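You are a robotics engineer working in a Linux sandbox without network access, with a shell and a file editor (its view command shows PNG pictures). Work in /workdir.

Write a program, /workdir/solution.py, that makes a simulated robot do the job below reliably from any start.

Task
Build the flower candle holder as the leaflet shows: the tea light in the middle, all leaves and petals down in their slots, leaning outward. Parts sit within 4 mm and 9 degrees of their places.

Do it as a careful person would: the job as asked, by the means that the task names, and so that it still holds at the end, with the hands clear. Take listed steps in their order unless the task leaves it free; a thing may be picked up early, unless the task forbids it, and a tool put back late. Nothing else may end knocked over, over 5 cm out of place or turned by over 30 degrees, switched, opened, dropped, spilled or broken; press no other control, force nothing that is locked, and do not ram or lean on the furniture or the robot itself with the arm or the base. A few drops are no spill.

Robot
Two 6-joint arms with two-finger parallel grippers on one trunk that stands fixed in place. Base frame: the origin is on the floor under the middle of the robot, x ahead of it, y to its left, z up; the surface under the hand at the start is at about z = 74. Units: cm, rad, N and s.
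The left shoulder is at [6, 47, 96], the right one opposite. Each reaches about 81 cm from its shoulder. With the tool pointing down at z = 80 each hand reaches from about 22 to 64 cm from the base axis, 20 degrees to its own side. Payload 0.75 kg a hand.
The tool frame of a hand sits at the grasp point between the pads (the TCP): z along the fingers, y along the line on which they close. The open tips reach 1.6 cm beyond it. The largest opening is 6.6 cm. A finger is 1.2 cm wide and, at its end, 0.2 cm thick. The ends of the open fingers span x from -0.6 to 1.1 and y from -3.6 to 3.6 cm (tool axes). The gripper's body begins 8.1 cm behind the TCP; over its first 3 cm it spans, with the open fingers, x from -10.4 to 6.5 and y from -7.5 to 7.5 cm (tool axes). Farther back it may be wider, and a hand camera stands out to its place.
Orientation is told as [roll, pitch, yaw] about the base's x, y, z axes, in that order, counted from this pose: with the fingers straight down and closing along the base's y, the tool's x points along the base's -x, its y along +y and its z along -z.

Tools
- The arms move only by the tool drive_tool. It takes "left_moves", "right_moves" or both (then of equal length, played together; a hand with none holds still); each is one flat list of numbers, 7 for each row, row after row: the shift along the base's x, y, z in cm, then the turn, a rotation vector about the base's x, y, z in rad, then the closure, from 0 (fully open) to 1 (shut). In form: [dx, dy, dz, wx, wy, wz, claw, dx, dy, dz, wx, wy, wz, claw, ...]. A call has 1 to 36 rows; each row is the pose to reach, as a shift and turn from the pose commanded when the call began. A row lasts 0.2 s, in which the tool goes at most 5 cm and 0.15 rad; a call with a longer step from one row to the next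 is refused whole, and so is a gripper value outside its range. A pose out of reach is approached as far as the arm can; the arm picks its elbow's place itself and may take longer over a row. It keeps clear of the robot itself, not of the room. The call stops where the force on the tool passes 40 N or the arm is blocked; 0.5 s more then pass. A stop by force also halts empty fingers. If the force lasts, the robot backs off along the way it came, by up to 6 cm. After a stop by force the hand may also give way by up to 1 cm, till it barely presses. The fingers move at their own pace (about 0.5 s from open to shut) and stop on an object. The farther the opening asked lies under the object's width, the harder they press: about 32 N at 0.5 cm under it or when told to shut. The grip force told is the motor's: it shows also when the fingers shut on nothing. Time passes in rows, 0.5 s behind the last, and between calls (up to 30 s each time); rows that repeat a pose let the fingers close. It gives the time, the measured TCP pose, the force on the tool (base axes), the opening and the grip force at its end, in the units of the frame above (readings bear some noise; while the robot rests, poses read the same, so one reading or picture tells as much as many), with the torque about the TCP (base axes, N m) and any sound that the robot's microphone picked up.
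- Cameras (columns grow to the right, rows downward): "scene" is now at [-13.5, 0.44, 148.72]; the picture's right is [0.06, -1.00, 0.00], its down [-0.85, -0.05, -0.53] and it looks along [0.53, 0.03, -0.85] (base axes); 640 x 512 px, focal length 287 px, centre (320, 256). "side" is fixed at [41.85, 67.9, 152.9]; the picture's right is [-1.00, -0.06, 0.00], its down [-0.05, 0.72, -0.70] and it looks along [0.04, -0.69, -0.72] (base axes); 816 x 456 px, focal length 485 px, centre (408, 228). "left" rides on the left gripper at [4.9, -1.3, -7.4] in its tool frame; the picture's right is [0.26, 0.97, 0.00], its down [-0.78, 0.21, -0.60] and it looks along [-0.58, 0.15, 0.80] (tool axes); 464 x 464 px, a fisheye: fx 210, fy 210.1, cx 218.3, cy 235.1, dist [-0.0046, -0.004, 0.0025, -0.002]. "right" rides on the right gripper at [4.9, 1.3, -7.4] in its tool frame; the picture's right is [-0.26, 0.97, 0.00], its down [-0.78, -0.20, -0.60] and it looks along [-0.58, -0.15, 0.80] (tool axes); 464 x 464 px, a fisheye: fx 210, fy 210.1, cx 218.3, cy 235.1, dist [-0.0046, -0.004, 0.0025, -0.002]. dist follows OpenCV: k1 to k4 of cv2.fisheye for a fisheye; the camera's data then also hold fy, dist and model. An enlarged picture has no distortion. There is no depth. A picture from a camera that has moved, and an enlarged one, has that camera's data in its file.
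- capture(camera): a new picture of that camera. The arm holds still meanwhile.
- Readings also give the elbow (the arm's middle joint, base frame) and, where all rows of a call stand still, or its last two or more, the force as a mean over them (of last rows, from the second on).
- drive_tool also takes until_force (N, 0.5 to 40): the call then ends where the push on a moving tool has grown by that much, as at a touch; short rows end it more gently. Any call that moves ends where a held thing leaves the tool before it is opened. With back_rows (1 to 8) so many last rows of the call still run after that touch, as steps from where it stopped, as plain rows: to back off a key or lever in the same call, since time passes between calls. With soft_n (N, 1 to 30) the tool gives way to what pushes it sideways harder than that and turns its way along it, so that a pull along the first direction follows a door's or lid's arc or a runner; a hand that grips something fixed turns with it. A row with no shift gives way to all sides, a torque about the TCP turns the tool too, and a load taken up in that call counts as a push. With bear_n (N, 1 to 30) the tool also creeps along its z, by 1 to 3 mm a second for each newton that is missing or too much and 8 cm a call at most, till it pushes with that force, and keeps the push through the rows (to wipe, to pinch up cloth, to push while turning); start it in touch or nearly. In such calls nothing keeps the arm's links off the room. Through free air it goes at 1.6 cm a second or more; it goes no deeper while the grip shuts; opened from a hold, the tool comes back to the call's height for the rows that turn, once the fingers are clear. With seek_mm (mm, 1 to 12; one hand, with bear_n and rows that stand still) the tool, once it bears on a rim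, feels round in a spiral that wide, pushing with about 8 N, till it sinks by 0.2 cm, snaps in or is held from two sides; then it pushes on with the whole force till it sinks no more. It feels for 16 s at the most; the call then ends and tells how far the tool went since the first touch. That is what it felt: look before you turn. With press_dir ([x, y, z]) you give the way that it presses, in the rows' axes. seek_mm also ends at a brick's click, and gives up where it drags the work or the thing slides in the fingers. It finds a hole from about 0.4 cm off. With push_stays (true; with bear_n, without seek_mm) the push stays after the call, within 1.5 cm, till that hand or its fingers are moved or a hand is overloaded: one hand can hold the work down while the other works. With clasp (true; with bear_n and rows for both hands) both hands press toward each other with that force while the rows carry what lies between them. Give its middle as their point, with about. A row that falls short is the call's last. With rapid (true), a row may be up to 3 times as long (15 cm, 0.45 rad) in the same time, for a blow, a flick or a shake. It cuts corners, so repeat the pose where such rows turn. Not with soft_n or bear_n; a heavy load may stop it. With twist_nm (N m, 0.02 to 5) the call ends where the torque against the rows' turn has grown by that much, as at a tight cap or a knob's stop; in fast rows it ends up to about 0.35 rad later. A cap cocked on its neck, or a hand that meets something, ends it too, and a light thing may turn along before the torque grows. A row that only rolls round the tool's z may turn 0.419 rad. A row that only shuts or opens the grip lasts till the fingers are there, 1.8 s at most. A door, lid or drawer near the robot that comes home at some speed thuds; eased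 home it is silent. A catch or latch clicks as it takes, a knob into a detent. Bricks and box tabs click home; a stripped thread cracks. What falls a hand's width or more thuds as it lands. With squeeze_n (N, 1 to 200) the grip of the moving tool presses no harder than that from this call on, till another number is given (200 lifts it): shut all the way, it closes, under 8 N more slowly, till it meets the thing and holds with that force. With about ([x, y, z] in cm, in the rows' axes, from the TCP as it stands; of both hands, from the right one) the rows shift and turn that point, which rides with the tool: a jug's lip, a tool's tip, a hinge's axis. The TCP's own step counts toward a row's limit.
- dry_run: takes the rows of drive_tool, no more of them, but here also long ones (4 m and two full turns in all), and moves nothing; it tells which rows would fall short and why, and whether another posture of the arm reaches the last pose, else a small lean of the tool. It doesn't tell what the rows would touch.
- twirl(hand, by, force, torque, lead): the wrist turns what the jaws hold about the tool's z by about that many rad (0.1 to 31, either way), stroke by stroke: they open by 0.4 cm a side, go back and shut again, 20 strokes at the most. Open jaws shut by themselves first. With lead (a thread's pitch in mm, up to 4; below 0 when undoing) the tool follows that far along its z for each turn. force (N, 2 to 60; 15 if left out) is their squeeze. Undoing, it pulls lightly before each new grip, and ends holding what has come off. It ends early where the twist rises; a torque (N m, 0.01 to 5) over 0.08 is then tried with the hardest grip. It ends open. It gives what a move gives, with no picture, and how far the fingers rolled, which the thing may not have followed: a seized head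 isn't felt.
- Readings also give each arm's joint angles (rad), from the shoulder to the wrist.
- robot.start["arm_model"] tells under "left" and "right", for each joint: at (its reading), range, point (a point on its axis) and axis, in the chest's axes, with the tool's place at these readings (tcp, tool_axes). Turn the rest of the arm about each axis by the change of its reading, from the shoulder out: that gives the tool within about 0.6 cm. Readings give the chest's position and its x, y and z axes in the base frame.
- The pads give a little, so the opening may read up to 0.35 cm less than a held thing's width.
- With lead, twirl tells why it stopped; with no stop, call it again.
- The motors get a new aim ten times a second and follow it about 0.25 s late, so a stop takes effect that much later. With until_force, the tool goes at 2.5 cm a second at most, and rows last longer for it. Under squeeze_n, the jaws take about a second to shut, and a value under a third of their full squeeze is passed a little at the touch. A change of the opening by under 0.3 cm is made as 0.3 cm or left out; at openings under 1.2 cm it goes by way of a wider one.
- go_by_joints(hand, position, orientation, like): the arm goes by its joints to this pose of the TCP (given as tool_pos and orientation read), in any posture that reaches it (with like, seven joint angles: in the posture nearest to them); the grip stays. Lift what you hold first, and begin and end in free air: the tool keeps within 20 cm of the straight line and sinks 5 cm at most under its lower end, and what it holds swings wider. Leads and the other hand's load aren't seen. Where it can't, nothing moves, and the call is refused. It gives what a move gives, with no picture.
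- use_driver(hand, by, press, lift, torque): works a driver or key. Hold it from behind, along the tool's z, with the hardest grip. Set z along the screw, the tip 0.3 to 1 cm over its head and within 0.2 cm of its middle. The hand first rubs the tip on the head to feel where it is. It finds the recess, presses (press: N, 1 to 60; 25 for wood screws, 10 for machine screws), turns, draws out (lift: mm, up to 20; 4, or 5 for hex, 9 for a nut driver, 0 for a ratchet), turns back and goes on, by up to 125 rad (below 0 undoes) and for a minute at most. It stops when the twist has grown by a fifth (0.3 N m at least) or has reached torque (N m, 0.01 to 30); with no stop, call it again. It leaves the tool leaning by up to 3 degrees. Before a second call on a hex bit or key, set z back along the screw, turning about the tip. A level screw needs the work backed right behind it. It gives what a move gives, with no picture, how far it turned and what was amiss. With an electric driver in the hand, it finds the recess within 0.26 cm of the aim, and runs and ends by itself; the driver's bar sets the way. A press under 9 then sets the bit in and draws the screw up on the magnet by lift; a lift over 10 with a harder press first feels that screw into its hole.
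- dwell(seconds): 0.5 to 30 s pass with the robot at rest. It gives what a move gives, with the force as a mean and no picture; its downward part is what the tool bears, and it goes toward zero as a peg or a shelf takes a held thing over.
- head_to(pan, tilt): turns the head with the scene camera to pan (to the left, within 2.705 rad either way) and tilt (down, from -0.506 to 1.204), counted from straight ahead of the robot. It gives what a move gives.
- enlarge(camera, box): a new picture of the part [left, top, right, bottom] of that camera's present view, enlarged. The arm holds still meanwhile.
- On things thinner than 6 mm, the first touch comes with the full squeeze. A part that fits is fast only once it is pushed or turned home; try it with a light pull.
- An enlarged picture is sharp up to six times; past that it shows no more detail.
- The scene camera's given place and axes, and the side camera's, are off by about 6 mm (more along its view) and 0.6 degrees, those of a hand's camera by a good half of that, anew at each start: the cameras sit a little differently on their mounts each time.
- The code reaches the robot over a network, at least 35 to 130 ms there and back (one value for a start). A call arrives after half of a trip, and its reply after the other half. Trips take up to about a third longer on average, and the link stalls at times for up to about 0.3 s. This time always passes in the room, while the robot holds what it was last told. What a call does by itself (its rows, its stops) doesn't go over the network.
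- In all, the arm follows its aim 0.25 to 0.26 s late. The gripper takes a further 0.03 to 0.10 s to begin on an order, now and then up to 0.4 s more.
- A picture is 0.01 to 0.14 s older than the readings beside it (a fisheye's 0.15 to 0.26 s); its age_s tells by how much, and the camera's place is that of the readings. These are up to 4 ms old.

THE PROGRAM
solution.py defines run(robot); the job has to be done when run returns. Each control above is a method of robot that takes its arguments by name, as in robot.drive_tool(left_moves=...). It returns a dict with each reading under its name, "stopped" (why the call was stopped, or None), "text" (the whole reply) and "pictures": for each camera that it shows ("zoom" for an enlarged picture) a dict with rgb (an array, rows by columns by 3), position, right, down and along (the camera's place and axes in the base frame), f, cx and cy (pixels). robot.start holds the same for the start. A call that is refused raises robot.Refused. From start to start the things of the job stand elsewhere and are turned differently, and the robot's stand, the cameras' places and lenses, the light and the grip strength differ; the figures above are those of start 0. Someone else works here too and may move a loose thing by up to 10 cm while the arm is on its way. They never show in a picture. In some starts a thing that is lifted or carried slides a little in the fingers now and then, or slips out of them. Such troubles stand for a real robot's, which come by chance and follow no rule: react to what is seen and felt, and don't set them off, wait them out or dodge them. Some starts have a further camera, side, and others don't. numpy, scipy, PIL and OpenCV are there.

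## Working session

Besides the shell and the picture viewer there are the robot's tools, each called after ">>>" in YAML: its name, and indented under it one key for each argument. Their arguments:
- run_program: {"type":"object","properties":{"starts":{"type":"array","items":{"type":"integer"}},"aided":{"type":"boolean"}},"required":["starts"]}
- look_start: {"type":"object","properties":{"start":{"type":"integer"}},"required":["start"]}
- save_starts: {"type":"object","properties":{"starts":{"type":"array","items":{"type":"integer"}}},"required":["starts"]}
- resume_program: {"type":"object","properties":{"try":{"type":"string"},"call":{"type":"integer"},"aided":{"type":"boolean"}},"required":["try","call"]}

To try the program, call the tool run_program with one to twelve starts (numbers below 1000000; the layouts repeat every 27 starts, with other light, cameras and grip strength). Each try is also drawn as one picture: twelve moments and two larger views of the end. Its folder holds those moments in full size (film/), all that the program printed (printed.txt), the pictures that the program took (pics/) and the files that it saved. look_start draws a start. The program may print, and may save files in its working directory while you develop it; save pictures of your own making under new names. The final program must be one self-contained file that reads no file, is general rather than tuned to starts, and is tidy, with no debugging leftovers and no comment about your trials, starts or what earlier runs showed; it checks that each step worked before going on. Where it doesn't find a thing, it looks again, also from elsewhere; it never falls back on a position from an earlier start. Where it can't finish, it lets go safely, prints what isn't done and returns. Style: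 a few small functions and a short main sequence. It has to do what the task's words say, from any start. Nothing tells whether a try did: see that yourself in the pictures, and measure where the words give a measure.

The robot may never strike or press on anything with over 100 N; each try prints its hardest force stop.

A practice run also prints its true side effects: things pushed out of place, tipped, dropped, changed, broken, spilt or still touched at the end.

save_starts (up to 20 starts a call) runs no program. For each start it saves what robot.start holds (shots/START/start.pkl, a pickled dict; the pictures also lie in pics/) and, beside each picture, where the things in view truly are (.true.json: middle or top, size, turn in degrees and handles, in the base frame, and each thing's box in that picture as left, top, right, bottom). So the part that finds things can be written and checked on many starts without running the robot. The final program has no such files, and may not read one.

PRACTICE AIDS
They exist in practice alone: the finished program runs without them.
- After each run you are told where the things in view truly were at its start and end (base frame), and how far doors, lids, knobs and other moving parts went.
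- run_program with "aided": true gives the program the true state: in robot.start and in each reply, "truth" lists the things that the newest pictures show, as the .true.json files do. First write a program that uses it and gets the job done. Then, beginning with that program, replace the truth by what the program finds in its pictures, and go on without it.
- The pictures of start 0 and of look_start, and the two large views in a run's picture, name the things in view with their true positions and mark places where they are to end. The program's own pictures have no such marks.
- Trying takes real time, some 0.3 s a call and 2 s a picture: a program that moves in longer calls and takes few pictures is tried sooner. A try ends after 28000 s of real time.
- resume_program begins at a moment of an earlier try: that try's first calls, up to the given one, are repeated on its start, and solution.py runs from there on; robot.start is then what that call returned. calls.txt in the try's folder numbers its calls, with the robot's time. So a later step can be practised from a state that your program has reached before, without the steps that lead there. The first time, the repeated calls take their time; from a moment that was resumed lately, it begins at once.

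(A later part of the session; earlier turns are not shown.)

View /tmp/m.png

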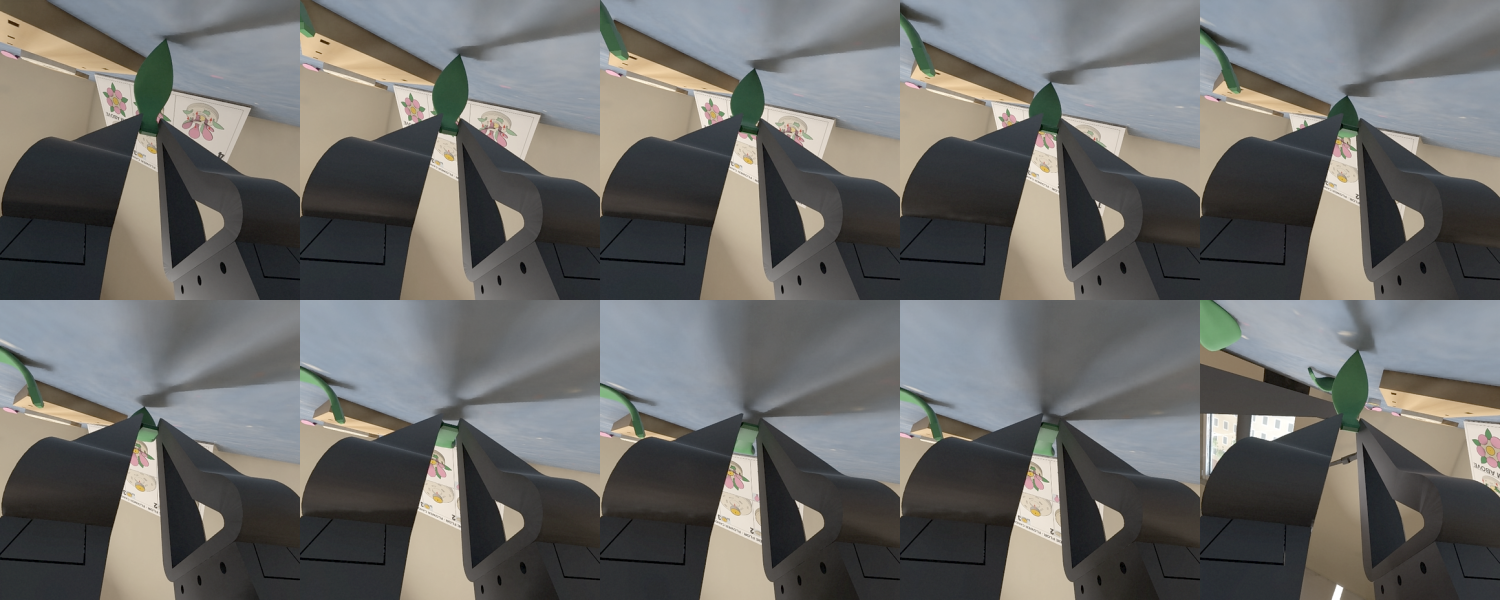

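```bash
cd /workdir; ls; wc -l src/*; cat dev/mk.sh; cat src/a_geometry.py src/b_kit.py src/c_vision.py
```

```text
__pycache__
dev
pics
runs
shots
solution.py
src
start0
   77 src/a_geometry.py
   93 src/b_kit.py
  160 src/c_vision.py
  198 src/d_arm.py
  161 src/e_find.py
  129 src/f_pick.py
   75 src/g_base.py
   87 src/h_place.py
  143 src/i_stray.py
   66 src/z_main.py
 1189 total
#!/bin/sh
# usage: mk.sh [experiment.py]  -> debug build
cd /workdir; cat src/[a-z]_*.py $(for f in "$@"; do echo dev/$f; done) dev/dbg.py > solution.py; python -m py_compile solution.py
"""Builds the flower candle holder: tea light, five leaves, five petals.

Poses are 4x4 matrices in the robot's base frame; lengths are in cm.
"""
import functools
import itertools
from collections import namedtuple

import cv2
import numpy as np
from scipy.interpolate import CubicSpline
from scipy.optimize import linear_sum_assignment
from scipy.spatial.transform import Rotation

# ---------------------------------------------------------------- geometry

DOWN = np.diag([-1.0, 1.0, -1.0])


def pose(place=(0, 0, 0), turn=(0, 0, 0)):
    matrix = np.eye(4)
    matrix[:3, :3] = cv2.Rodrigues(np.array(turn, float))[0]
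    matrix[:3, 3] = place
    return matrix


def frame(axes, place):
    return pose(place, Rotation.from_matrix(axes).as_rotvec())


def inverse(matrix):
    return np.linalg.inv(matrix)


def apply(matrix, points):
    return np.asarray(points, float) @ matrix[:3, :3].T + matrix[:3, 3]


def turn_of(matrix):
    return Rotation.from_matrix(matrix[:3, :3]).as_rotvec()


def heading(matrix):
    return np.arctan2(matrix[1, 0], matrix[0, 0])


def upright(place, yaw=0.0):
    return pose(place, (0, 0, yaw))


def raised(matrix, height):
    return pose((0, 0, height)) @ matrix


def swung(degrees, about):
    """A turn about the y axis through a point."""
    return pose(about, (0, np.radians(degrees), 0)) @ pose(np.negative(about))


def aim(place, azimuth=0.0, pitch=0.0, roll=0.0, twist=0.0):
    """Tool at a place, fingers leaning from straight down toward an azimuth (degrees)."""
    turn = Rotation.from_euler('ZXY', [azimuth, roll, -pitch], degrees=True).as_matrix()
    return frame(turn @ DOWN, place) @ upright((0, 0, 0), np.radians(twist))


def circle(radius, z, count=60):
    angle = np.linspace(0, 2 * np.pi, count, endpoint=False)
    return np.c_[radius * np.cos(angle), radius * np.sin(angle), np.full(count, z)]


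def box(xs, ys, zs):
    return np.array(list(itertools.product(xs, ys, zs)), float)


def slab(length, width, heights):
    return box((-length / 2, length / 2), (-width / 2, width / 2), heights)


# ---------------------------------------------------------------- the kit

UNSEEN, FINGER, DARK, CLOTH, CREAM, WOOD, WAX, GREEN, PINK = range(9)

# The outline of a union of convex pieces, with the colours expected on its two sides.
Shape = namedtuple('Shape', 'pieces inside outside by_warmth', defaults=[False])
Part = namedtuple('Part', 'name colour shape solid face waist width depth tab slots rests')

TABLE_TOP, STAND_TOP, BASE_TOP = 74.0, 75.8, 76.4
STAND_SLOTS = [(-4.5, -8), (-4.5, 0), (-4.5, 8), (4.5, -4), (4.5, 4)]
BASE_RADIUS, HOLE_DEPTH = 6.3, 0.7
LIGHT_RADIUS, LIGHT_HEIGHT = 1.9, 1.65
TAB_LENGTH, TAB_THICKNESS, SLOT_PLAY = 1.3, 0.5, 0.04
TAB_MIDDLE = (0, 0, -0.6)
SLOUCH = swung(3, TAB_MIDDLE)  # a free part leans outward by its slot's play


def blade_surface(length, widths, leans, thickness, cupping, squareness):
    """Rings of points along a blade that rises from the origin and leans toward x."""
    def along(values, where):
        return CubicSpline(np.linspace(0, 1, len(values)), values)(where)

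    station = np.linspace(0, 0.99, 30)[:, None]
    share, fine = np.sin(station * np.pi / 2), np.linspace(0.0025, 0.9975, 200)
    spine = np.r_[0, np.cumsum(np.exp(1j * along(leans, fine)))] * length / len(fine)
    spine = np.interp(share, np.linspace(0, 1, len(spine)), spine)
    width, depth = along([*widths, 0], station), along(thickness, share) / 2
    ring = circle(1, 0, 24)[:, :2].T
    across, through = np.sign(ring) * np.abs(ring) ** squareness
    y = width * across
    off = depth * width / np.hypot(width, depth / 2) * through - along(cupping, share) * y ** 2
    point = spine + 1j * off * np.exp(1j * along(leans, share))
    return np.stack([point.imag, y, point.real], -1)


def resting(solid, waist, swing, roll):
    """The pose of a thing that lies swung and rolled (degrees) on the plane z = 0, its waist over the origin."""
    turned = pose(turn=(np.radians(roll), 0, 0)) @ swung(swing, (0, 0, 0)) @ pose(-waist)
    return raised(turned, -apply(turned, solid)[:, 2].min())


def make_part(name, colour, tab_width, slot_radius, first_slot, rests, *blade):
    rings = blade_surface(*blade)
    tab = np.vstack([slab(TAB_THICKNESS, tab_width, (0, 0.2 - TAB_LENGTH)),
                     slab(TAB_THICKNESS - 0.24, tab_width - 0.24, (-TAB_LENGTH,))])
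    pieces = [tab] + [np.vstack(pair) for pair in zip(rings, rings[1:])]
    widest = rings[rings[:, 0, 1].argmax(), 0]
    slots = [upright((0, 0, 0), np.radians(first_slot + 72 * k)) @ pose((slot_radius, 0, 0)) for k in range(5)]
    others = [c for c in (DARK, CLOTH, CREAM, WOOD, WAX, GREEN, PINK) if c != colour]
    solid, waist = np.vstack([tab, *rings[::2, ::3]]), widest * (1, 0, 1)
    return Part(name, colour, Shape(pieces, [colour], others), solid, rings[3:22:2, 4:9:2].reshape(-1, 3), waist,
                2 * widest[1], TAB_LENGTH, tab_width, slots, [resting(solid, waist, *rest) for rest in rests])


def make_light():
    solid, waist = np.vstack([circle(LIGHT_RADIUS, z, 24) for z in (0, -LIGHT_HEIGHT)]), np.array([0, 0, -0.8])
    wax = Shape([circle(1.82, 0)], [WAX], [FINGER, DARK, CLOTH, CREAM, WOOD], True)
    return Part('tea light', WAX, wax, solid, circle(0.9, 0, 12), waist, 2 * LIGHT_RADIUS, HOLE_DEPTH, None,
                [pose((0, 0, LIGHT_HEIGHT - HOLE_DEPTH))], [resting(solid, waist, swing, 0) for swing in (0, 90)])


# Of the ways to lie on the table, the first is the one from which a thing can be taken to be put in.
LEAF = make_part('leaf', GREEN, 1.2, 4.9, 36, [(48, 0), (-152, 0), (50, 47), (50, -47)], 6.5,
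                 (.621, .743, 1.166, 1.484, 1.433, 1.21, .871, .522, .237, .106),
                 (-.106, .502, 1.107, 1.248, 1.324), (.511, .432, .386), (-.006, -.004, -.146), 0.59)
PETAL = make_part('petal', PINK, 1.6, 3.1, 0, [(57, 0), (-138, 0)], 7.307,
                  (.819, .997, 1.582, 2.203, 2.489, 2.448, 2.236, 1.819, 1.282, .562),
                  (.003, .356, .826, .948, .953), (.504, .645, .52), (.057, .032, .076), 0.86)
LIGHT = make_light()
KIT = LIGHT, LEAF, PETAL

RIM = Shape([np.vstack([circle(6.0, 0), circle(BASE_RADIUS, -0.3)])], [CREAM, WOOD], [DARK, CLOTH])


def placed(shape, where):
    return shape._replace(pieces=[apply(where, piece) for piece in shape.pieces])


def blade_of(part):
    return part.shape._replace(pieces=part.shape.pieces[1:])


def slot_shape(part, numbers):
    mouth = slab(TAB_THICKNESS + SLOT_PLAY, part.tab + SLOT_PLAY, (0,))
    return Shape([apply(part.slots[k], mouth) for k in numbers], [DARK], [CREAM, WOOD])


def fingertips(opening):
    tip = np.array([(-.2, 0, 1.58), (.8, 0, 1.58), (-.2, .16, 1.58), (.8, .16, 1.58),
                    (-.75, .15, 0), (.95, .15, 0), (-.4, .95, 0), (1.12, .87, 0)]) + (0, opening / 2, 0)
    return Shape([tip, tip * (1, -1, 1)], [FINGER, DARK], [CLOTH, CREAM, WOOD, WAX, GREEN, PINK])


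# ---------------------------------------------------------------- pictures

class View:
    """An enlarged picture with its camera and a colour class for every pixel."""

    def __init__(self, picture, gain=1.0, mount=(0, 0, 0)):
        axes = np.array([picture['right'], picture['down'], picture['along']]).T
        self.camera = frame(axes, picture['position']) @ pose(mount)
        self.focal, self.centre = picture['f'], np.array([picture['cx'], picture['cy']])
        self.rgb = cv2.GaussianBlur((picture['rgb'] * gain).astype(np.float32), (0, 0), 0.7)
        self.classes = classify(self.rgb)

    def depth(self, points):
        return np.maximum(apply(inverse(self.camera), points)[..., 2], 0.5)

    def project(self, points):
        local = apply(inverse(self.camera), points)
        return self.centre + self.focal * local[..., :2] / np.maximum(local[..., 2:], 0.5)

    def classes_at(self, points):
        return sample(self.classes, self.project(points), cv2.INTER_NEAREST)

    def hide(self, shape, where, margin):
        """Blanks out a thing that is accounted for, with a margin in pixels."""
        self.classes[cv2.dilate(outline(self, shape, where)[2], np.ones((2 * margin + 1,) * 2)) > 0] = UNSEEN


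def sample(image, pixels, how=cv2.INTER_LINEAR):
    found = cv2.remap(image, np.atleast_2d(pixels[..., 0]).astype(np.float32),
                      np.atleast_2d(pixels[..., 1]).astype(np.float32), how)
    return found.reshape(pixels.shape[:-1] + image.shape[2:])


def warmth_of(rgb):
    return (rgb[..., 0] - rgb[..., 2]) / (rgb.max(-1) + 15)


def classify(rgb):
    red, green, blue = rgb.transpose(2, 0, 1)
    top, warmth = rgb.max(2), warmth_of(rgb)
    scale = top + 15
    rules = [(GREEN, (green - np.maximum(red, blue) > 0.1 * scale) & (top > 30)),
             (PINK, (red - green > 0.13 * scale) & (blue - green > -0.04 * scale) & (top > 50)),
             (DARK, top < 52),
             (WAX, warmth > 0.58),
             (CLOTH, warmth < -0.04),
             (DARK, top < 0.68 * cv2.dilate(top, np.ones((9, 9), np.uint8))),
             (WOOD, warmth > 0.28)]
    classes = np.select([test for _, test in rules], [name for name, _ in rules], CREAM).astype(np.uint8)
    blobs = cv2.connectedComponents(((top < 52) & (classes == DARK)).astype(np.uint8))[1]
    from_border = np.setdiff1d(np.r_[blobs[-1], blobs[:, 0], blobs[:, -1]], 0)
    classes[np.isin(blobs, from_border)] = FINGER
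    return classes


def white_balance(view):
    """Channel gains that give the table cloth its usual blue."""
    grid = box(np.arange(28, 62, 0.5), np.arange(-45, 45, 0.5), (TABLE_TOP,))
    colours = sample(view.rgb, view.project(grid))
    colours = colours[colours.max(1) > 55]
    warmth = (colours[:, 0] - colours[:, 2]) / colours.max(1)
    cloth = np.median(colours[warmth < np.percentile(warmth, 70)], axis=0)
    return np.array([0.85, 1.0, 1.17]) * cloth[1] / cloth


def outline(view, shape, where):
    """Points of a shape that lie on its outline in a picture, their outward normals there, and its mask."""
    mask = np.zeros(view.classes.shape, np.uint8)
    points, normals = [np.zeros((0, 3))], [np.zeros((0, 2))]
    for piece in shape.pieces:
        pixels = view.project(apply(where, piece)).astype(np.float32)
        first = cv2.convexHull(pixels, returnPoints=False).ravel()
        second = np.roll(first, -1)
        cv2.fillConvexPoly(mask, (pixels[first] * 16).astype(np.int32), 1, shift=4)
        sides = pixels[second] - pixels[first]
        lengths = np.linalg.norm(sides, axis=1) + 1e-6
        marks = np.arange(1.5, lengths.sum(), max(3, lengths.sum() / 200))
        side = np.searchsorted(np.cumsum(lengths), marks).clip(0, len(sides) - 1)
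        left = ((np.cumsum(lengths)[side] - marks) / lengths[side])[:, None]
        points.append(piece[first[side]] * left + piece[second[side]] * (1 - left))
        normals.append(sides[side, ::-1] * (1, -1) / lengths[side, None])
    points, normals = np.vstack(points), np.vstack(normals)
    beyond = view.project(apply(where, points)) + 1.8 * normals
    free = (beyond > 4).all(1) & (beyond < np.array(mask.shape[::-1]) - 5).all(1)
    free[free] = mask[tuple(beyond[free].round().astype(int).T[::-1])] == 0
    return points[free], normals[free], mask


def match_edges(view, shape, where, reach, lowest=-np.inf):
    """Outline points that have a fitting edge within reach (cm): points, normals, edge pixels, number sought."""
    points, normals, _ = outline(view, shape, where)
    points, normals = points[points[:, 2] > lowest], normals[points[:, 2] > lowest]
    if not len(points):
        return points, normals, normals, 0
    pixels = view.project(apply(where, points))
    span = int(max(2, reach * view.focal / view.depth(apply(where, points)).mean())) + 3
    steps = np.arange(-span, span + 0.1, 0.5)
    lines = pixels[:, None] + steps[:, None] * normals[:, None]
    classes, colours = sample(view.classes, lines, cv2.INTER_NEAREST), sample(view.rgb, lines)
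    if shape.by_warmth:
        colours = 350 * warmth_of(colours)[..., None]
    fitting = np.isin(classes[:, :-10], shape.inside) & np.isin(classes[:, 10:], shape.outside)
    slope = np.linalg.norm(np.gradient(colours, axis=1), axis=2)
    strength = slope[:, 5:-5] * fitting * (1 - 0.6 * np.abs(steps[5:-5]) / span)
    near = strength.argmax(1)[:, None] + np.arange(2, 9)
    weights = np.take_along_axis(slope, near, 1) ** 3 + 1e-9
    edges = pixels + normals * ((steps[near] * weights).sum(1) / weights.sum(1))[:, None]
    good = strength.max(1) > 3
    in_sight = good | np.isin(classes[:, 2 * span - 6:2 * span + 7], shape.inside + shape.outside).all(1)
    return points[good], normals[good], edges[good], max(in_sight.sum(), len(points) / 4)


def fit(views, shapes, start, slack, reaches, pivot=(0, 0, 0), prior=None, lowest=-np.inf):
    """The pose at which the shapes lie on the pictures' edges, and the share of their outline that does.

    slack tells how far it may be from the prior: degrees about and cm along its own axes, at the pivot.
    """
    where, about = start, pose(pivot)
    prior = start if prior is None else prior
    stiffness = 1 / np.r_[np.radians(slack[:3]), slack[3:]]
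    for reach in reaches:
        matches = [(view, *match_edges(view, shape, where, reach, lowest)) for view in views for shape in shapes]
        for _ in range(4):
            off = inverse(prior @ about) @ where @ about
            rows, gaps, hits = [np.diag(stiffness)], [-stiffness * np.r_[turn_of(off), off[:3, 3]]], 0
            for view, points, normals, edges, _ in matches:
                pixels = view.project(apply(where, points))
                gap = ((edges - pixels) * normals).sum(1)
                pull = np.stack([((view.project(apply(where, points + step)) - pixels) * normals).sum(1)
                                 for step in 0.01 * np.eye(3)], 1) / 0.01
                tolerance = np.maximum(0.6, reach / 3 * np.linalg.norm(pull, axis=1))
                weight = 0.7 / np.hypot(tolerance, gap)
                rows.append(np.c_[np.cross(points - pivot, pull), pull] * weight[:, None])
                gaps.append(gap * weight)
                hits += (np.abs(gap) < 1.5 * tolerance).sum()
            step = np.linalg.lstsq(np.vstack(rows), np.concatenate(gaps), rcond=None)[0]
            where = where @ about @ pose(step[3:], step[:3]) @ inverse(about)
    return where, hits / max(1, sum(match[-1] for match in matches))


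def template_of(view, shape, where):
    """Rates pixels in a shape's colour: for it where it covers them, against it just outside."""
    mask = outline(view, shape, where)[2]
    return (1.7 * mask - 0.7 * cv2.dilate(mask, np.ones((11, 11), np.uint8))).astype(np.float32)


def slide_onto(view, shape, where, radius):
    """Shifts a pose across the line of sight, by up to radius (cm), to where the picture shows the shape."""
    template = template_of(view, shape, where)
    if not template.any():
        return where
    depth = view.depth(where[:3, 3])
    reach = int(np.clip(radius * view.focal / depth, 1, 200))
    seen = np.pad(np.isin(view.classes, shape.inside), reach).astype(np.float32)
    scores = cv2.matchTemplate(seen, template, cv2.TM_CCORR)
    offsets = np.mgrid[-reach:reach + 1, -reach:reach + 1][::-1].reshape(2, -1).T
    best = offsets[(scores.ravel() * (1 - 0.3 * (offsets ** 2).sum(1) / reach ** 2)).argmax()]
    return pose(view.camera[:3, :2] @ best * depth / view.focal) @ where
```

```bash
cd /workdir; cat src/d_arm.py src/e_find.py
```

```text
# ---------------------------------------------------------------- arms

UPPER_ARM, FOREARM, HAND = np.array([5.955, 0, 30.0]), 30.0, 19.98
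CRANK = np.arctan2(UPPER_ARM[0], UPPER_ARM[2])
LOWEST = np.array([-3.05, -1.81, CRANK + 0.15, -3.05, 0.1, -3.05])
HIGHEST = np.array([3.05, 1.22, 3.1, 3.05, 2.19, 3.05])
USUAL_LAGS = np.array([(-3, -46, -14, -3, -3, -2), (3, -5, -3, 3, 3, 2)]) / 1000
LAG_SPREAD = np.array([3, 12, 5, 1, 1, 1]) / 1000
FULL_OPENING, SQUEEZE, TRAVEL_HEIGHT = 6.6, 30, 90.0
WIDE_BOX = [100, 45, 340, 285]


class Trouble(Exception):
    """A step did not work out."""


class Arm:
    """One arm with its gripper and hand camera; makes up for the sag and friction of its soft joints."""

    def __init__(self, robot, hand):
        self.robot, self.hand, self.reading = robot, hand, robot.start
        self.side = 1 if hand == 'left' else -1
        self.shoulder = np.add(robot.start['arm_model'][hand]['point'][1], robot.start['chest position'])
        self.lens = robot.start['pictures'][hand]
        self.command, self.lags, self.claw = self.angles, USUAL_LAGS.copy(), 0.0
        self.gain, self.mount = 1.0, np.zeros(3)
        self.hold = None

    @property
    def tool(self):
        turn = Rotation.from_euler('xyz', self.reading[self.hand + '_orientation']).as_matrix()
        return frame(turn @ DOWN, self.reading[self.hand + '_tool_pos'])

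    @property
    def angles(self):
        return self.solve(self.tool)

    @property
    def opening(self):
        return self.reading[self.hand + '_width']

    @property
    def held(self):
        """The pose of the thing in the fingers; 'hold' is the tool's pose in that thing's frame."""
        return self.tool @ inverse(self.hold)

    def forward(self, q):
        return (upright(self.shoulder, q[0]) @ pose(turn=(0, q[1], 0)) @ pose(UPPER_ARM, (0, q[2], 0))
                @ upright((0, 0, FOREARM), q[3]) @ pose(turn=(0, q[4], 0)) @ upright((0, 0, HAND), q[5]))

    def solve(self, tool):
        """Joint angles for a tool pose, elbow up; the arm comes out straight if the pose is too far."""
        x, y, z = tool[:3, 3] - HAND * tool[:3, 2] - self.shoulder
        upper = np.linalg.norm(UPPER_ARM)
        bend = np.arccos(min(1, (x * x + y * y + z * z - upper ** 2 - FOREARM ** 2) / (2 * upper * FOREARM)))
        lean = np.arctan2(np.hypot(x, y), z) - np.arctan2(FOREARM * np.sin(bend), upper + FOREARM * np.cos(bend))
        waist = np.arctan2(y, x)
        wrist = (pose(turn=(0, 0, waist)) @ pose(turn=(0, lean + bend, 0))).T[:3, :3] @ tool[:3, :3]
        return np.array([waist, lean - CRANK, bend + CRANK, np.arctan2(wrist[1, 2], wrist[0, 2]),
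                         np.arccos(min(1, wrist[2, 2])), np.arctan2(wrist[2, 1], -wrist[2, 0])])

    def strain(self, tool):
        """How awkward a pose is: 0 if easy, about 1 near a limit, infinite beyond one."""
        q = self.solve(tool)
        room = np.minimum(q - LOWEST, HIGHEST - q)
        if room.min() < 0.02:
            return np.inf
        return np.sum(np.maximum(0, 1 - room / (0.1, 0.1, 0.6, 0.2, 0.4, 0.2)) ** 2) * 2

    def strain_near(self, tool):
        """The mean strain at a pose and on the way down to it."""
        return (self.strain(tool) + self.strain(raised(tool, 6))) / 2

    def play(self, path, **options):
        """Drives through a list of joint commands."""
        path = [np.clip(q, LOWEST, HIGHEST) for q in path]
        for first in range(0, len(path), 36):
            begin, rows = self.forward(self.command), []
            for q in path[first:first + 36]:
                tool = self.forward(q)
                rows += [*(tool - begin)[:3, 3], *turn_of(tool @ inverse(begin)), self.claw]
            self.reading = self.robot.drive_tool(**{self.hand + '_moves': [float(v) for v in rows]}, **options)
            self.command = q
            if self.reading['stopped']:
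                self.command = self.angles
                raise Trouble(f"{self.hand} arm stopped: {self.reading['stopped']}")

    def line(self, start, end, pace):
        """Joint angles from start to end, with the tool's height changing evenly."""
        tools = [self.forward(q) for q in np.linspace(start, end, 13)]
        longest = max(max(np.linalg.norm((b - a)[:3, 3]) / pace, np.linalg.norm(turn_of(b @ inverse(a))) / 0.12)
                      for a, b in zip(tools, tools[1:]))
        path = np.linspace(start, end, int(longest * 12) + 2)
        for q, height in zip(path, np.linspace(tools[0][2, 3], tools[-1][2, 3], len(path))):
            q[:3] = self.solve(raised(self.forward(q), height - self.forward(q)[2, 3]))[:3]
        return path

    def move_joints(self, q, pace=3.5, free=True):
        """Brings the joints to q, leading each by its lag. In free air it ends with their friction unloaded."""
        q = np.clip(q, LOWEST, HIGHEST)
        path, moving = self.line(self.angles, q, pace), np.abs(q - self.angles) > 0.0005
        way = (path[-1] > path[-2]).astype(int), np.arange(6)
        rest = q + self.lags.mean(0)
        self.play([np.where(moving, step + self.lags[way], rest) for step in (*path, q, q)] + [rest] * free)
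        if free:
            self.lags[way] += 0.5 * moving * (q - self.angles).clip(-0.01, 0.01)
            self.lags = self.lags.clip(USUAL_LAGS - LAG_SPREAD, USUAL_LAGS + LAG_SPREAD)

    def move(self, tool, pace=3.5, free=True):
        if self.strain(tool) == np.inf:
            raise Trouble(f'{self.hand} arm cannot reach {tool[:3, 3].round(1)}')
        self.move_joints(self.solve(tool), pace, free)

    def lean(self, force):
        """Presses down about so many newtons harder, by the shoulder's spring."""
        self.play([self.command + (0, 0.01 * force * share, 0, 0, 0, 0) for share in (0.25, 0.5, 0.75, 1, 1)])

    def wiggle(self):
        """Lets the hand circle outward by a few millimetres and back, under the same pressure."""
        turn = np.linspace(0, 7 * np.pi, 36)
        swing = np.sin(turn / 7) * np.exp(1j * turn)
        self.play([self.command + (0.007 * s.real, 0, 0, 0, 0.016 * s.imag, 0) for s in swing])

    def touch_down(self):
        """Lowers the hand by small steps until it stays behind."""
        start = self.tool
        for depth in np.arange(0.3, 2.5, 0.3):
            self.move(raised(start, -depth), 0.3, free=False)
            trace('  down', None, depth=depth, lag=self.tool[2, 3] - start[2, 3] + depth, force=self.reading[self.hand + '_force'][2])
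            if self.tool[2, 3] > start[2, 3] - depth + 0.35:
                break
        self.move_joints(self.angles)

    def rise(self, height=TRAVEL_HEIGHT):
        """Straight up, as far as the arm's reach allows."""
        if self.tool[2, 3] < height - 1:
            self.move_joints(self.solve(raised(self.tool, height - self.tool[2, 3])), 2.5)

    def travel(self, tool):
        """Up, across and down to a pose."""
        self.rise()
        self.move_joints(self.solve(raised(tool, max(0, TRAVEL_HEIGHT - tool[2, 3]))))
        if tool[2, 3] < TRAVEL_HEIGHT:
            self.move(tool, 2.5)

    def park(self):
        rest = aim((32, 48 * self.side, TRAVEL_HEIGHT), 0, 20)
        if np.linalg.norm((self.tool - rest)[:3, 3]) > 5:
            self.travel(rest)
            self.reset(self.command)

    def reset(self, q):
        """Goes to a posture by an absolute command; after a stop the commanded pose isn't known otherwise."""
        tool = self.forward(q)
        self.reading = self.robot.go_by_joints(
            hand=self.hand, position=tool[:3, 3].tolist(), like=np.insert(q, 2, 0).tolist(),
            orientation=Rotation.from_matrix(tool[:3, :3] @ DOWN).as_euler('xyz').tolist())
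        self.command = q

    def open(self, opening=FULL_OPENING):
        self.claw, self.hold = max(0.0, 1 - opening / FULL_OPENING), None
        self.play([self.command] * 3)

    def squeeze(self, force):
        self.claw = 1.0
        self.play([self.command] * 6, squeeze_n=force)

    def grasp(self, part, where, width):
        """Shuts the fingers on a thing and checks that they have it by the expected width."""
        self.squeeze(SQUEEZE)
        trace('shut', None, width=self.opening)
        if not width - 0.3 < self.opening < width + (0.1 if width == part.width else 0.5):
            self.open()
            raise Trouble(f'the fingers have missed the {part.name}')
        self.hold = inverse(where) @ self.tool

    def look(self, window=WIDE_BOX):
        return View(self.robot.enlarge(camera=self.hand, box=window)['pictures']['zoom'], self.gain, self.mount)

    def look_closely(self, view, point, half=32):
        """A narrow picture round a point of an earlier view."""
        x, y, z = apply(inverse(view.camera), point)
        scale = self.lens['f'] * np.arctan2(np.hypot(x, y), z) / np.hypot(x, y)
        u, v = np.clip((self.lens['cx'] + scale * x, self.lens['cy'] + scale * y), 60, 400)
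        return self.look([int(u - half), int(v - half), int(u + half), int(v + half)])

    def calibrate(self):
        """Finds the camera's colour cast and its place relative to the fingers."""
        self.reset(self.solve(aim((38, 14 * self.side, 94), -30 * self.side, 15)))
        self.open()
        picture = self.robot.enlarge(camera=self.hand, box=[120, 120, 340, 340])['pictures']['zoom']
        self.gain = white_balance(View(picture))
        view = View(picture, self.gain)
        seen, _ = fit([view], [fingertips(self.opening)], self.tool, (.1, .1, .1, .5, .5, .5),
                      (1.0, .8, .6, .4, .3, .2, .1, .05))
        self.mount = view.camera[:3, :3].T @ (self.tool - seen)[:3, 3]


# ---------------------------------------------------------------- finding things

CELL = 0.25
MAP = np.stack(np.meshgrid(np.arange(21, 80, CELL), np.arange(-52, 52, CELL), indexing='ij'), -1)
Survey = namedtuple('Survey', 'base stock strays clutter')
TABLE_MIDDLE = np.array([42.0, 0.0, BASE_TOP])
ROBOT_FRONT = box((17.5,), np.arange(-56, 57, 2), (76, 80, 84))
LYING_HEIGHT, FARTHEST = TABLE_TOP + 1.4, 68


def from_above(view, height):
    """The picture's colour classes on a map of the table at a given height."""
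    return view.classes_at(np.dstack([MAP, np.full(MAP.shape[:2], height)]))


def share_in_ring(classes, colours, inner, outer):
    offsets = np.arange(-int(outer / CELL), int(outer / CELL) + 1) * CELL
    radius = np.hypot(offsets[:, None], offsets)
    ring = ((radius >= inner) & (radius <= outer)).astype(np.float32)
    return cv2.filter2D(np.isin(classes, colours).astype(np.float32), -1, ring / ring.sum())


def peak(scores, height, least, near, radius):
    scores = np.where(np.linalg.norm(MAP - near[:2], axis=2) < radius, scores, -np.inf)
    if scores.max() < least:
        return None
    return np.r_[MAP[np.unravel_index(scores.argmax(), scores.shape)], height]


def spot_base(view, near, radius, least):
    top = from_above(view, BASE_TOP)
    scores = (share_in_ring(top, [CREAM, WAX], 0, BASE_RADIUS) - 2 * share_in_ring(top, [CLOTH], 0, BASE_RADIUS - 0.8)
              - 2 * share_in_ring(top, [CREAM], BASE_RADIUS + 0.7, BASE_RADIUS + 3))
    return peak(scores, BASE_TOP, least, near, radius)


def spot_light(view, height, near, radius):
    return peak(share_in_ring(from_above(view, height), [WAX], 0, LIGHT_RADIUS), height, 0.35, near, radius)


def patches(cells, least, most):
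    """Middles of the connected patches of a map with an area between two limits, the nearest to the robot first."""
    count, blobs = cv2.connectedComponents(cv2.morphologyEx(cells.astype(np.uint8), cv2.MORPH_OPEN, np.ones((3, 3))))
    found = [MAP[blobs == blob] for blob in range(1, count)]
    return sorted((np.r_[patch.mean(0), LYING_HEIGHT] for patch in found
                   if least < len(patch) * CELL ** 2 < most and patch[:, 0].mean() < FARTHEST), key=tuple)


def spot_strays(view, part):
    """Places of loose things of a kind, the leaflet's pictures aside. The tea light may show its metal cup only."""
    top = from_above(view, LYING_HEIGHT).copy()
    for contour in cv2.findContours((top == CREAM).astype(np.uint8), cv2.RETR_EXTERNAL, cv2.CHAIN_APPROX_NONE)[0]:
        if contour[:, 0, 1].max() == len(MAP) - 1:
            cv2.drawContours(top, [contour], 0, CREAM, cv2.FILLED)
    found = patches(top == part.colour, 2, 80)
    return found or (patches((top != CLOTH) & (top != UNSEEN), 4, 25) if part is LIGHT else [])


def shows(view, part, where):
    return np.mean(view.classes_at(apply(where, part.face)) == part.colour)


def spot_stock(view, part):
    """Poses of the parts of one kind that stand in their stand."""
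    top = from_above(view, STAND_TOP)
    wood = cv2.morphologyEx((top == WOOD).astype(np.uint8), cv2.MORPH_OPEN, np.ones((3, 3), np.uint8))
    count, blobs = cv2.connectedComponents(cv2.dilate(wood, np.ones((9, 9), np.uint8)) | (top == part.colour))
    best = []
    for blob in range(1, count):
        cells = MAP[(blobs == blob) & (wood == 1)]
        if len(cells) * CELL ** 2 < 60:
            continue
        middle, (length, width), angle = cv2.minAreaRect(cells.astype(np.float32))
        for turn in (0, 180):
            stand = upright((*middle, STAND_TOP), np.radians(angle + turn + 90 * (length > width)))
            places = [stand @ pose((*slot, 0)) @ SLOUCH for slot in STAND_SLOTS]
            best = max(best, [place for place in places if shows(view, part, place) > 0.4],
                       key=lambda found: sum(shows(view, part, place) for place in found))
    return best


def survey(robot, flower):
    """Where things lie, roughly, as the head camera shows them."""
    picture = robot.enlarge(camera='scene', box=[150, 150, 490, 400])['pictures']['zoom']
    view = View(picture, white_balance(View(picture)))
    view.camera = pose(flower.head_error) @ view.camera
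    middle = flower.spot(view, TABLE_MIDDLE, 28, 0.1)
    if middle is None:
        raise Trouble('the base is not in view')
    base = upright(middle, heading(flower.pose))
    stock = {part.name: spot_stock(view, part) for part in (LEAF, PETAL)}
    wood = cv2.morphologyEx((from_above(view, STAND_TOP) == WOOD).astype(np.uint8), cv2.MORPH_OPEN, np.ones((5, 5)))
    stands = MAP[::3, ::3][wood[::3, ::3] > 0]
    clutter = [ROBOT_FRONT, np.c_[stands, np.full(len(stands), STAND_TOP)]]
    for part in KIT:
        for place in stock.get(part.name, []) + [base @ part.slots[k] for k in flower.filled[part.name]]:
            view.hide(part.shape, place, 4)
            clutter.append(apply(place, part.solid[::3]))
    strays = {part.name: spot_strays(view, part) for part in KIT}
    trace('survey', None, base=middle, stock=[len(v) for v in stock.values()], strays=[np.round(v)[:, :2].tolist() if v else 0 for v in strays.values()], view=view)
    return Survey(middle, stock, strays, np.vstack(clutter))


class Flower:
    """The base as last seen, and which of its seats are filled."""

    def __init__(self):
        self.pose, self.head_error = pose(TABLE_MIDDLE), np.zeros(3)
        self.filled = {part.name: set() for part in KIT}

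    def empty(self, part):
        return [k for k in range(len(part.slots)) if k not in self.filled[part.name]]

    @property
    def level(self):
        """The base's pose for planning, flat on the table whatever the last picture's tilt."""
        return upright((*self.pose[:2, 3], BASE_TOP), heading(self.pose))

    def shapes(self):
        """The rim and the empty slots, then the parts that are in."""
        return [RIM] + [slot_shape(part, self.empty(part)) for part in (LEAF, PETAL)] + [
            placed(blade_of(part), part.slots[k] @ SLOUCH) for part in (LEAF, PETAL) for k in self.filled[part.name]]

    def spot(self, view, near, radius, least):
        """The base's rough place in a picture, or None. The tea light marks it once it is in."""
        if self.empty(LIGHT):
            return spot_base(view, near, radius, least)
        light = spot_light(view, BASE_TOP + LIGHT.slots[0][2, 3], near, radius)
        return None if light is None else np.r_[light[:2], BASE_TOP]

    def evidence(self, view, where):
        """How well the empty and the filled slots show, were the base at a given pose."""
        return sum(shows(view, part, where @ slot) if k in self.filled[part.name] else
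                   np.mean(view.classes_at(apply(where @ slot, slab(0.15, part.tab - 0.5, (0,)))) == DARK)
                   for part in (LEAF, PETAL) for k, slot in enumerate(part.slots))

    def find(self, view, radius):
        """Looks for the base within a radius of where it was, turned any way."""
        middle = self.spot(view, self.pose[:3, 3], radius, -0.1)
        if middle is None:
            raise Trouble('the base is not in view')
        found = upright(middle, heading(self.pose))
        rings = [RIM] + [placed(LIGHT.shape, LIGHT.slots[k]) for k in self.filled[LIGHT.name]]
        found = fit([view], rings, found, (1, 1, 0.1, 3, 3, 1), (1.5, 1.2, 0.9, 0.6, 0.4, 0.2))[0]
        yaw = max(np.radians(range(-180, 180, 2)),
                  key=lambda turn: self.evidence(view, found @ pose(turn=(0, 0, turn))) - 0.5 * abs(turn))
        found, share = fit([view], self.shapes(), found @ pose(turn=(0, 0, yaw)), (2, 2, 4, 1, 1, 1),
                           (0.4, 0.3, 0.2, 0.1, 0.05))
        trace('base', found, share=share, moved=(found - self.pose)[:3, 3], yaw=np.degrees(yaw), view=view, shapes=self.shapes())
        if share < 0.4:
            raise Trouble('the base is not clearly seen')
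        self.pose = found

    def track(self, views):
        """Follows the base through a small move of the camera."""
        found, share = fit(views[:1], self.shapes(), self.pose, (1, 1, 1, 1, 1, 1), (0.5, 0.3, 0.2, 0.1))
        trace('  track', None, share=share, rel=inverse(self.pose) @ found, view=views[0], shapes=self.shapes(), pose=found)
        if share < 0.4:
            raise Trouble('the base is no longer where it was')
        self.pose = fit(views, self.shapes()[:3], found, (.1, .1, .2, .1, .1, .03), (0.1, 0.05, 0.03))[0]
```

```bash
cd /workdir; cat src/f_pick.py src/g_base.py
```

```text
# ---------------------------------------------------------------- grips

# 'hold' is the tool's pose in the gripped thing's frame.
Grip = namedtuple('Grip', 'cost hold width')
FINGERTIP, PAD = np.array([0.3, 0.0, 1.58]), np.array([0.25, 0.0, 1.1])
BODY = (-10.4, 6.5), (-7.5, 7.5), (-20.0, -8.1)
NO_OBSTACLES = np.zeros((1, 3))


def crowding(tool, opening, obstacles, floor=TABLE_TOP):
    """The cost of a gripper's pose for coming near obstacles or the floor under it."""
    local = apply(inverse(tool), obstacles)
    blocks = [((-0.8, 1.1), np.array([-1, 1]) * (opening / 2 + 0.6), (0.5, 1.6)),
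              ((-1.2, 1.3), np.array([-1, 1]) * (opening / 2 + 1.5), (-1.5, 0.5)),
              ((-2.5, 2.5), np.array([-1, 1]) * (opening / 2 + 4.0), (-8.1, -1.5)), BODY]
    gap = min(np.linalg.norm(local - local.clip(*np.transpose(block)), axis=1).min() for block in blocks)
    tips, body = (apply(tool, points)[..., 2].min() - floor for points in (fingertips(opening).pieces, box(*BODY)))
    return 4 * min(0, gap - 2) ** 2 + 20 * min(0, tips) ** 2 + 4 * min(0, body - 2) ** 2


def cheapest(grips, extra):
    """The least of own plus extra cost over some grips, and the grip that has it."""
    best = np.inf, None
    for grip in sorted(grips, key=lambda grip: grip.cost):
        if grip.cost < best[0]:
            best = min(best, (grip.cost + extra(grip), grip), key=lambda option: option[0])
    return best


@functools.cache
def placing_grips(waist, width):
    """Grips on a blade's edges, where it is widest, that leave its tab in the camera's sight."""
    return [Grip((pitch - 22) ** 2 / 100 + roll ** 2 / 80 + twist ** 2 / 150,
                 aim(waist, 0, pitch, roll, twist) @ pose(-PAD), width)
            for pitch in range(10, 39, 4) for roll in (0, -8, 8, -15, 15) for twist in (0, -7, 7, -14, 14)]


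def seat_strain(arm, seat, hold):
    """How awkward it is to bring a hold to a seat, which may turn out to lie a little differently."""
    turned = [min(12, arm.strain(seat @ pose(turn=(0, -0.09, yaw)) @ hold)) for yaw in (-0.11, 0.11)]
    return (arm.strain_near(seat @ hold) + np.mean(turned)) / 2


def best_grip(arm, part, source, seat, obstacles=NO_OBSTACLES):
    """Cost and grip of the easiest way to bring a leaf or petal from where it is to a seat."""
    def extra(grip):
        cost = arm.strain_near(source @ grip.hold) + seat_strain(arm, seat, grip.hold)
        return cost if cost == np.inf else cost + crowding(source @ grip.hold, part.width + 1.6, obstacles)

    return cheapest(placing_grips(tuple(part.waist), part.width), extra)


# ---------------------------------------------------------------- taking things

def see_loose(view, part, guess, radius):
    """The pose of a thing that lies or stands within a radius of a guess."""
    if part is LIGHT:
        shape, slack, lowest = part.shape, (5, 5, 0.1), -np.inf
    elif guess[2, 2] > 0.95:
        shape, slack, lowest = blade_of(part), (3, 1.2, 2), 0.3
    else:
        shape, slack, lowest = part.shape, (3, 3, 3), -np.inf
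    reaches = (0.8, 0.6) * (radius > 1) + (0.4, 0.3, 0.2, 0.1, 0.05)
    start = slide_onto(view, shape, guess, radius)
    where, share = fit([view], [shape], start, (*slack, 3, 3, 3), reaches, part.waist, lowest=lowest)
    trace('loose', where, share=share, moved=(where - guess)[:3, 3], view=view, shapes=[shape])
    if share < 0.45:
        raise Trouble(f'the {part.name} is not where it was')
    return where


def see_held(part, guess, views, lowest=-np.inf):
    """The pose of a held part, which may have swung between the pads; it doesn't show below 'lowest'."""
    slack, tries = (2, 3, 2, .2, .2, .2), []
    for swing in (0, 15, -15, 30, -30):
        start = guess @ swung(swing, part.waist)
        tries.append(fit(views[:1], [part.shape], start, slack, (0.4, 0.3, 0.2, 0.1), part.waist, lowest=lowest))
        if tries[-1][1] > 0.75:
            break
    where, share = max(tries, key=lambda found: found[1] + 0.15 * (found is tries[0]))
    trace('  held', None, share=share, tries=len(tries), rel=inverse(guess @ pose(part.waist)) @ where @ pose(part.waist), view=views[0], shapes=[part.shape], pose=where)
    if share < 0.45:
        raise Trouble(f'the {part.name} has shifted in the fingers')
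    return fit(views, [part.shape], where, slack, (0.1, 0.05, 0.03), part.waist, lowest=lowest)[0]


def close_in(arm, part, where, grip):
    """Brings the open fingers round a thing, looking again after every move, and shuts them."""
    if grip is None:
        raise Trouble(f'the {part.name} is out of reach')
    for height, radius in ((3, 1.5), (0, 0.6), (0, 0.6), (0, 0.6)):
        arm.move(raised(where, height) @ grip.hold, 1.5 if height else 1)
        where = see_loose(arm.look(), part, where, radius)
        if np.abs(inverse(where @ grip.hold) @ arm.tool)[:3, 3].max() < 0.15:
            break
    trace('grip', inverse(where @ grip.hold) @ arm.tool)
    arm.grasp(part, where, grip.width)


def draw_out(arm, part):
    """Sets a gripped part straight in its slot, where it would jam otherwise, and lifts it clear."""
    standing, tab = arm.held, box((-TAB_THICKNESS / 2,), (-0.3, 0, 0.3), (-0.5, -0.7, -0.9))
    for lean in (-3, -5, -1, -4):
        straight = standing @ swung(lean, TAB_MIDDLE) @ arm.hold
        arm.move(straight, 0.3, free=False)
        arm.move(raised(straight, 2.5), 0.4, free=False)
        for _ in range(2):
            trace('lift', None, rise=arm.tool[2, 3] - straight[2, 3], width=arm.opening)
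            view = arm.look()
            if np.mean(view.classes_at(apply(see_held(part, arm.held, [view]), tab)) == part.colour) > 0.7:
                return
            trace('jam')
            arm.wiggle()
    arm.move(straight, 0.3)
    arm.open()
    raise Trouble(f'the {part.name} is stuck in its slot')


def take_standing(arm, part, source, seat):
    """Takes a part from its stand with a grip that suits its seat."""
    grip = best_grip(arm, part, source, seat)[1]
    if grip is None:
        raise Trouble(f'the {part.name} is out of reach')
    arm.open()
    arm.travel(raised(source, 7) @ grip.hold)
    source = see_loose(arm.look(), part, source, 5)
    close_in(arm, part, source, best_grip(arm, part, source, seat)[1])
    draw_out(arm, part)

# ---------------------------------------------------------------- base and tea light

WORKING_REACH = 56.0


def bearing(arm, place):
    return np.degrees(np.arctan2(*(place - arm.shoulder)[1::-1]))


def tip_at(place, azimuth, pitch):
    """The tool's pose with the middle of its fingertips at a place."""
    return aim(place, azimuth, pitch) @ pose(-FINGERTIP)


def easiest_touch(arm, place, opening, obstacles):
    """Cost, azimuth and pitch of the easiest way to bring the fingertips to a place."""
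    options = []
    for turn, pitch in itertools.product(range(-90, 91, 15), range(6, 46, 3)):
        tool = tip_at(place, bearing(arm, place) + turn, pitch)
        cost = arm.strain(tool) + arm.strain(raised(tool, 6)) + (pitch / 15) ** 2 + (turn / 90) ** 2
        if cost < np.inf:
            cost += crowding(tool, opening, obstacles)
        options.append((cost, bearing(arm, place) + turn, pitch))
    return min(options)


def work_spot(arms, base, obstacles):
    """A free place for the base that both arms reach well."""
    def cost(spot):
        way = np.linspace(base[:2], spot[:2], 12)[1:]
        gaps = np.linalg.norm(way[:, None] - obstacles[:, :2], axis=2).min(1) - BASE_RADIUS
        reach = max(np.linalg.norm((spot - arm.shoulder)[:2]) for arm in arms)
        return (max(0, reach - WORKING_REACH + 1.5) + 0.1 * np.linalg.norm(spot - base)
                + 3 * max(0, 1 - gaps.min()) + max(0, 5 - gaps[-1]))

    return min(box(np.arange(30, 40), np.arange(-8, 9), base[2:]), key=cost)


def drag_base(arm, arms, flower, scene):
    """Pulls the base to where both arms reach it, with the shut fingertips in its middle."""
    _, azimuth, pitch = easiest_touch(arm, scene.base, 0, scene.clutter)
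    arm.open()
    arm.travel(tip_at(scene.base + (0, 0, 8), azimuth, pitch))
    flower.pose = pose(scene.base)
    flower.find(arm.look(), 12)
    base = flower.pose[:3, 3]
    flower.head_error += (base - scene.base) * (1, 1, 0)
    obstacles = scene.clutter + (base - scene.base)
    _, azimuth, pitch = easiest_touch(arm, base, 0, obstacles)
    arm.move(tip_at(base + (0, 0, 2.5), azimuth, pitch), 2)
    flower.find(arm.look(), 3)
    base = flower.pose[:3, 3]
    spot = work_spot(arms, base, obstacles)
    trace('drag', None, base=base, spot=spot, azimuth=azimuth, pitch=pitch)
    arm.open(1.0)
    arm.move(tip_at(base + (0, 0, 0.8), azimuth, pitch), 1)
    steps = int(np.linalg.norm(spot - base) / 3) + 2
    for share in np.linspace(0, 1, steps + 1):
        place = base + (spot - base) * (1 + 1.2 / np.linalg.norm(spot - base)) * share - (0, 0, HOLE_DEPTH + 1.0)
        arm.move_joints(arm.solve(tip_at(place, azimuth, pitch + (min(pitch, 15) - pitch) * share)), 0.7, free=False)
        trace('  at', None, tip=apply(arm.tool, FINGERTIP), force=arm.reading[arm.hand + '_force'])
    arm.move(raised(arm.tool, 3), 1)
    flower.pose = upright(spot, heading(flower.pose))


def take_light(arm, light, obstacles):
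    """Picks the upright tea light up by its upper half."""
    _, azimuth, pitch = easiest_touch(arm, light[:3, 3] - (0, 0, 0.6), 5.4, obstacles)
    trace('take light', None, azimuth=azimuth, pitch=pitch)
    hold = tip_at((0, 0, 0.5 * np.sin(np.radians(pitch)) - 0.8), 0, pitch)
    arm.open(5.6)
    close_in(arm, LIGHT, upright(light[:3, 3], np.radians(azimuth)), Grip(0, hold, LIGHT.width))
    arm.move(raised(arm.tool, 3), 1)
```

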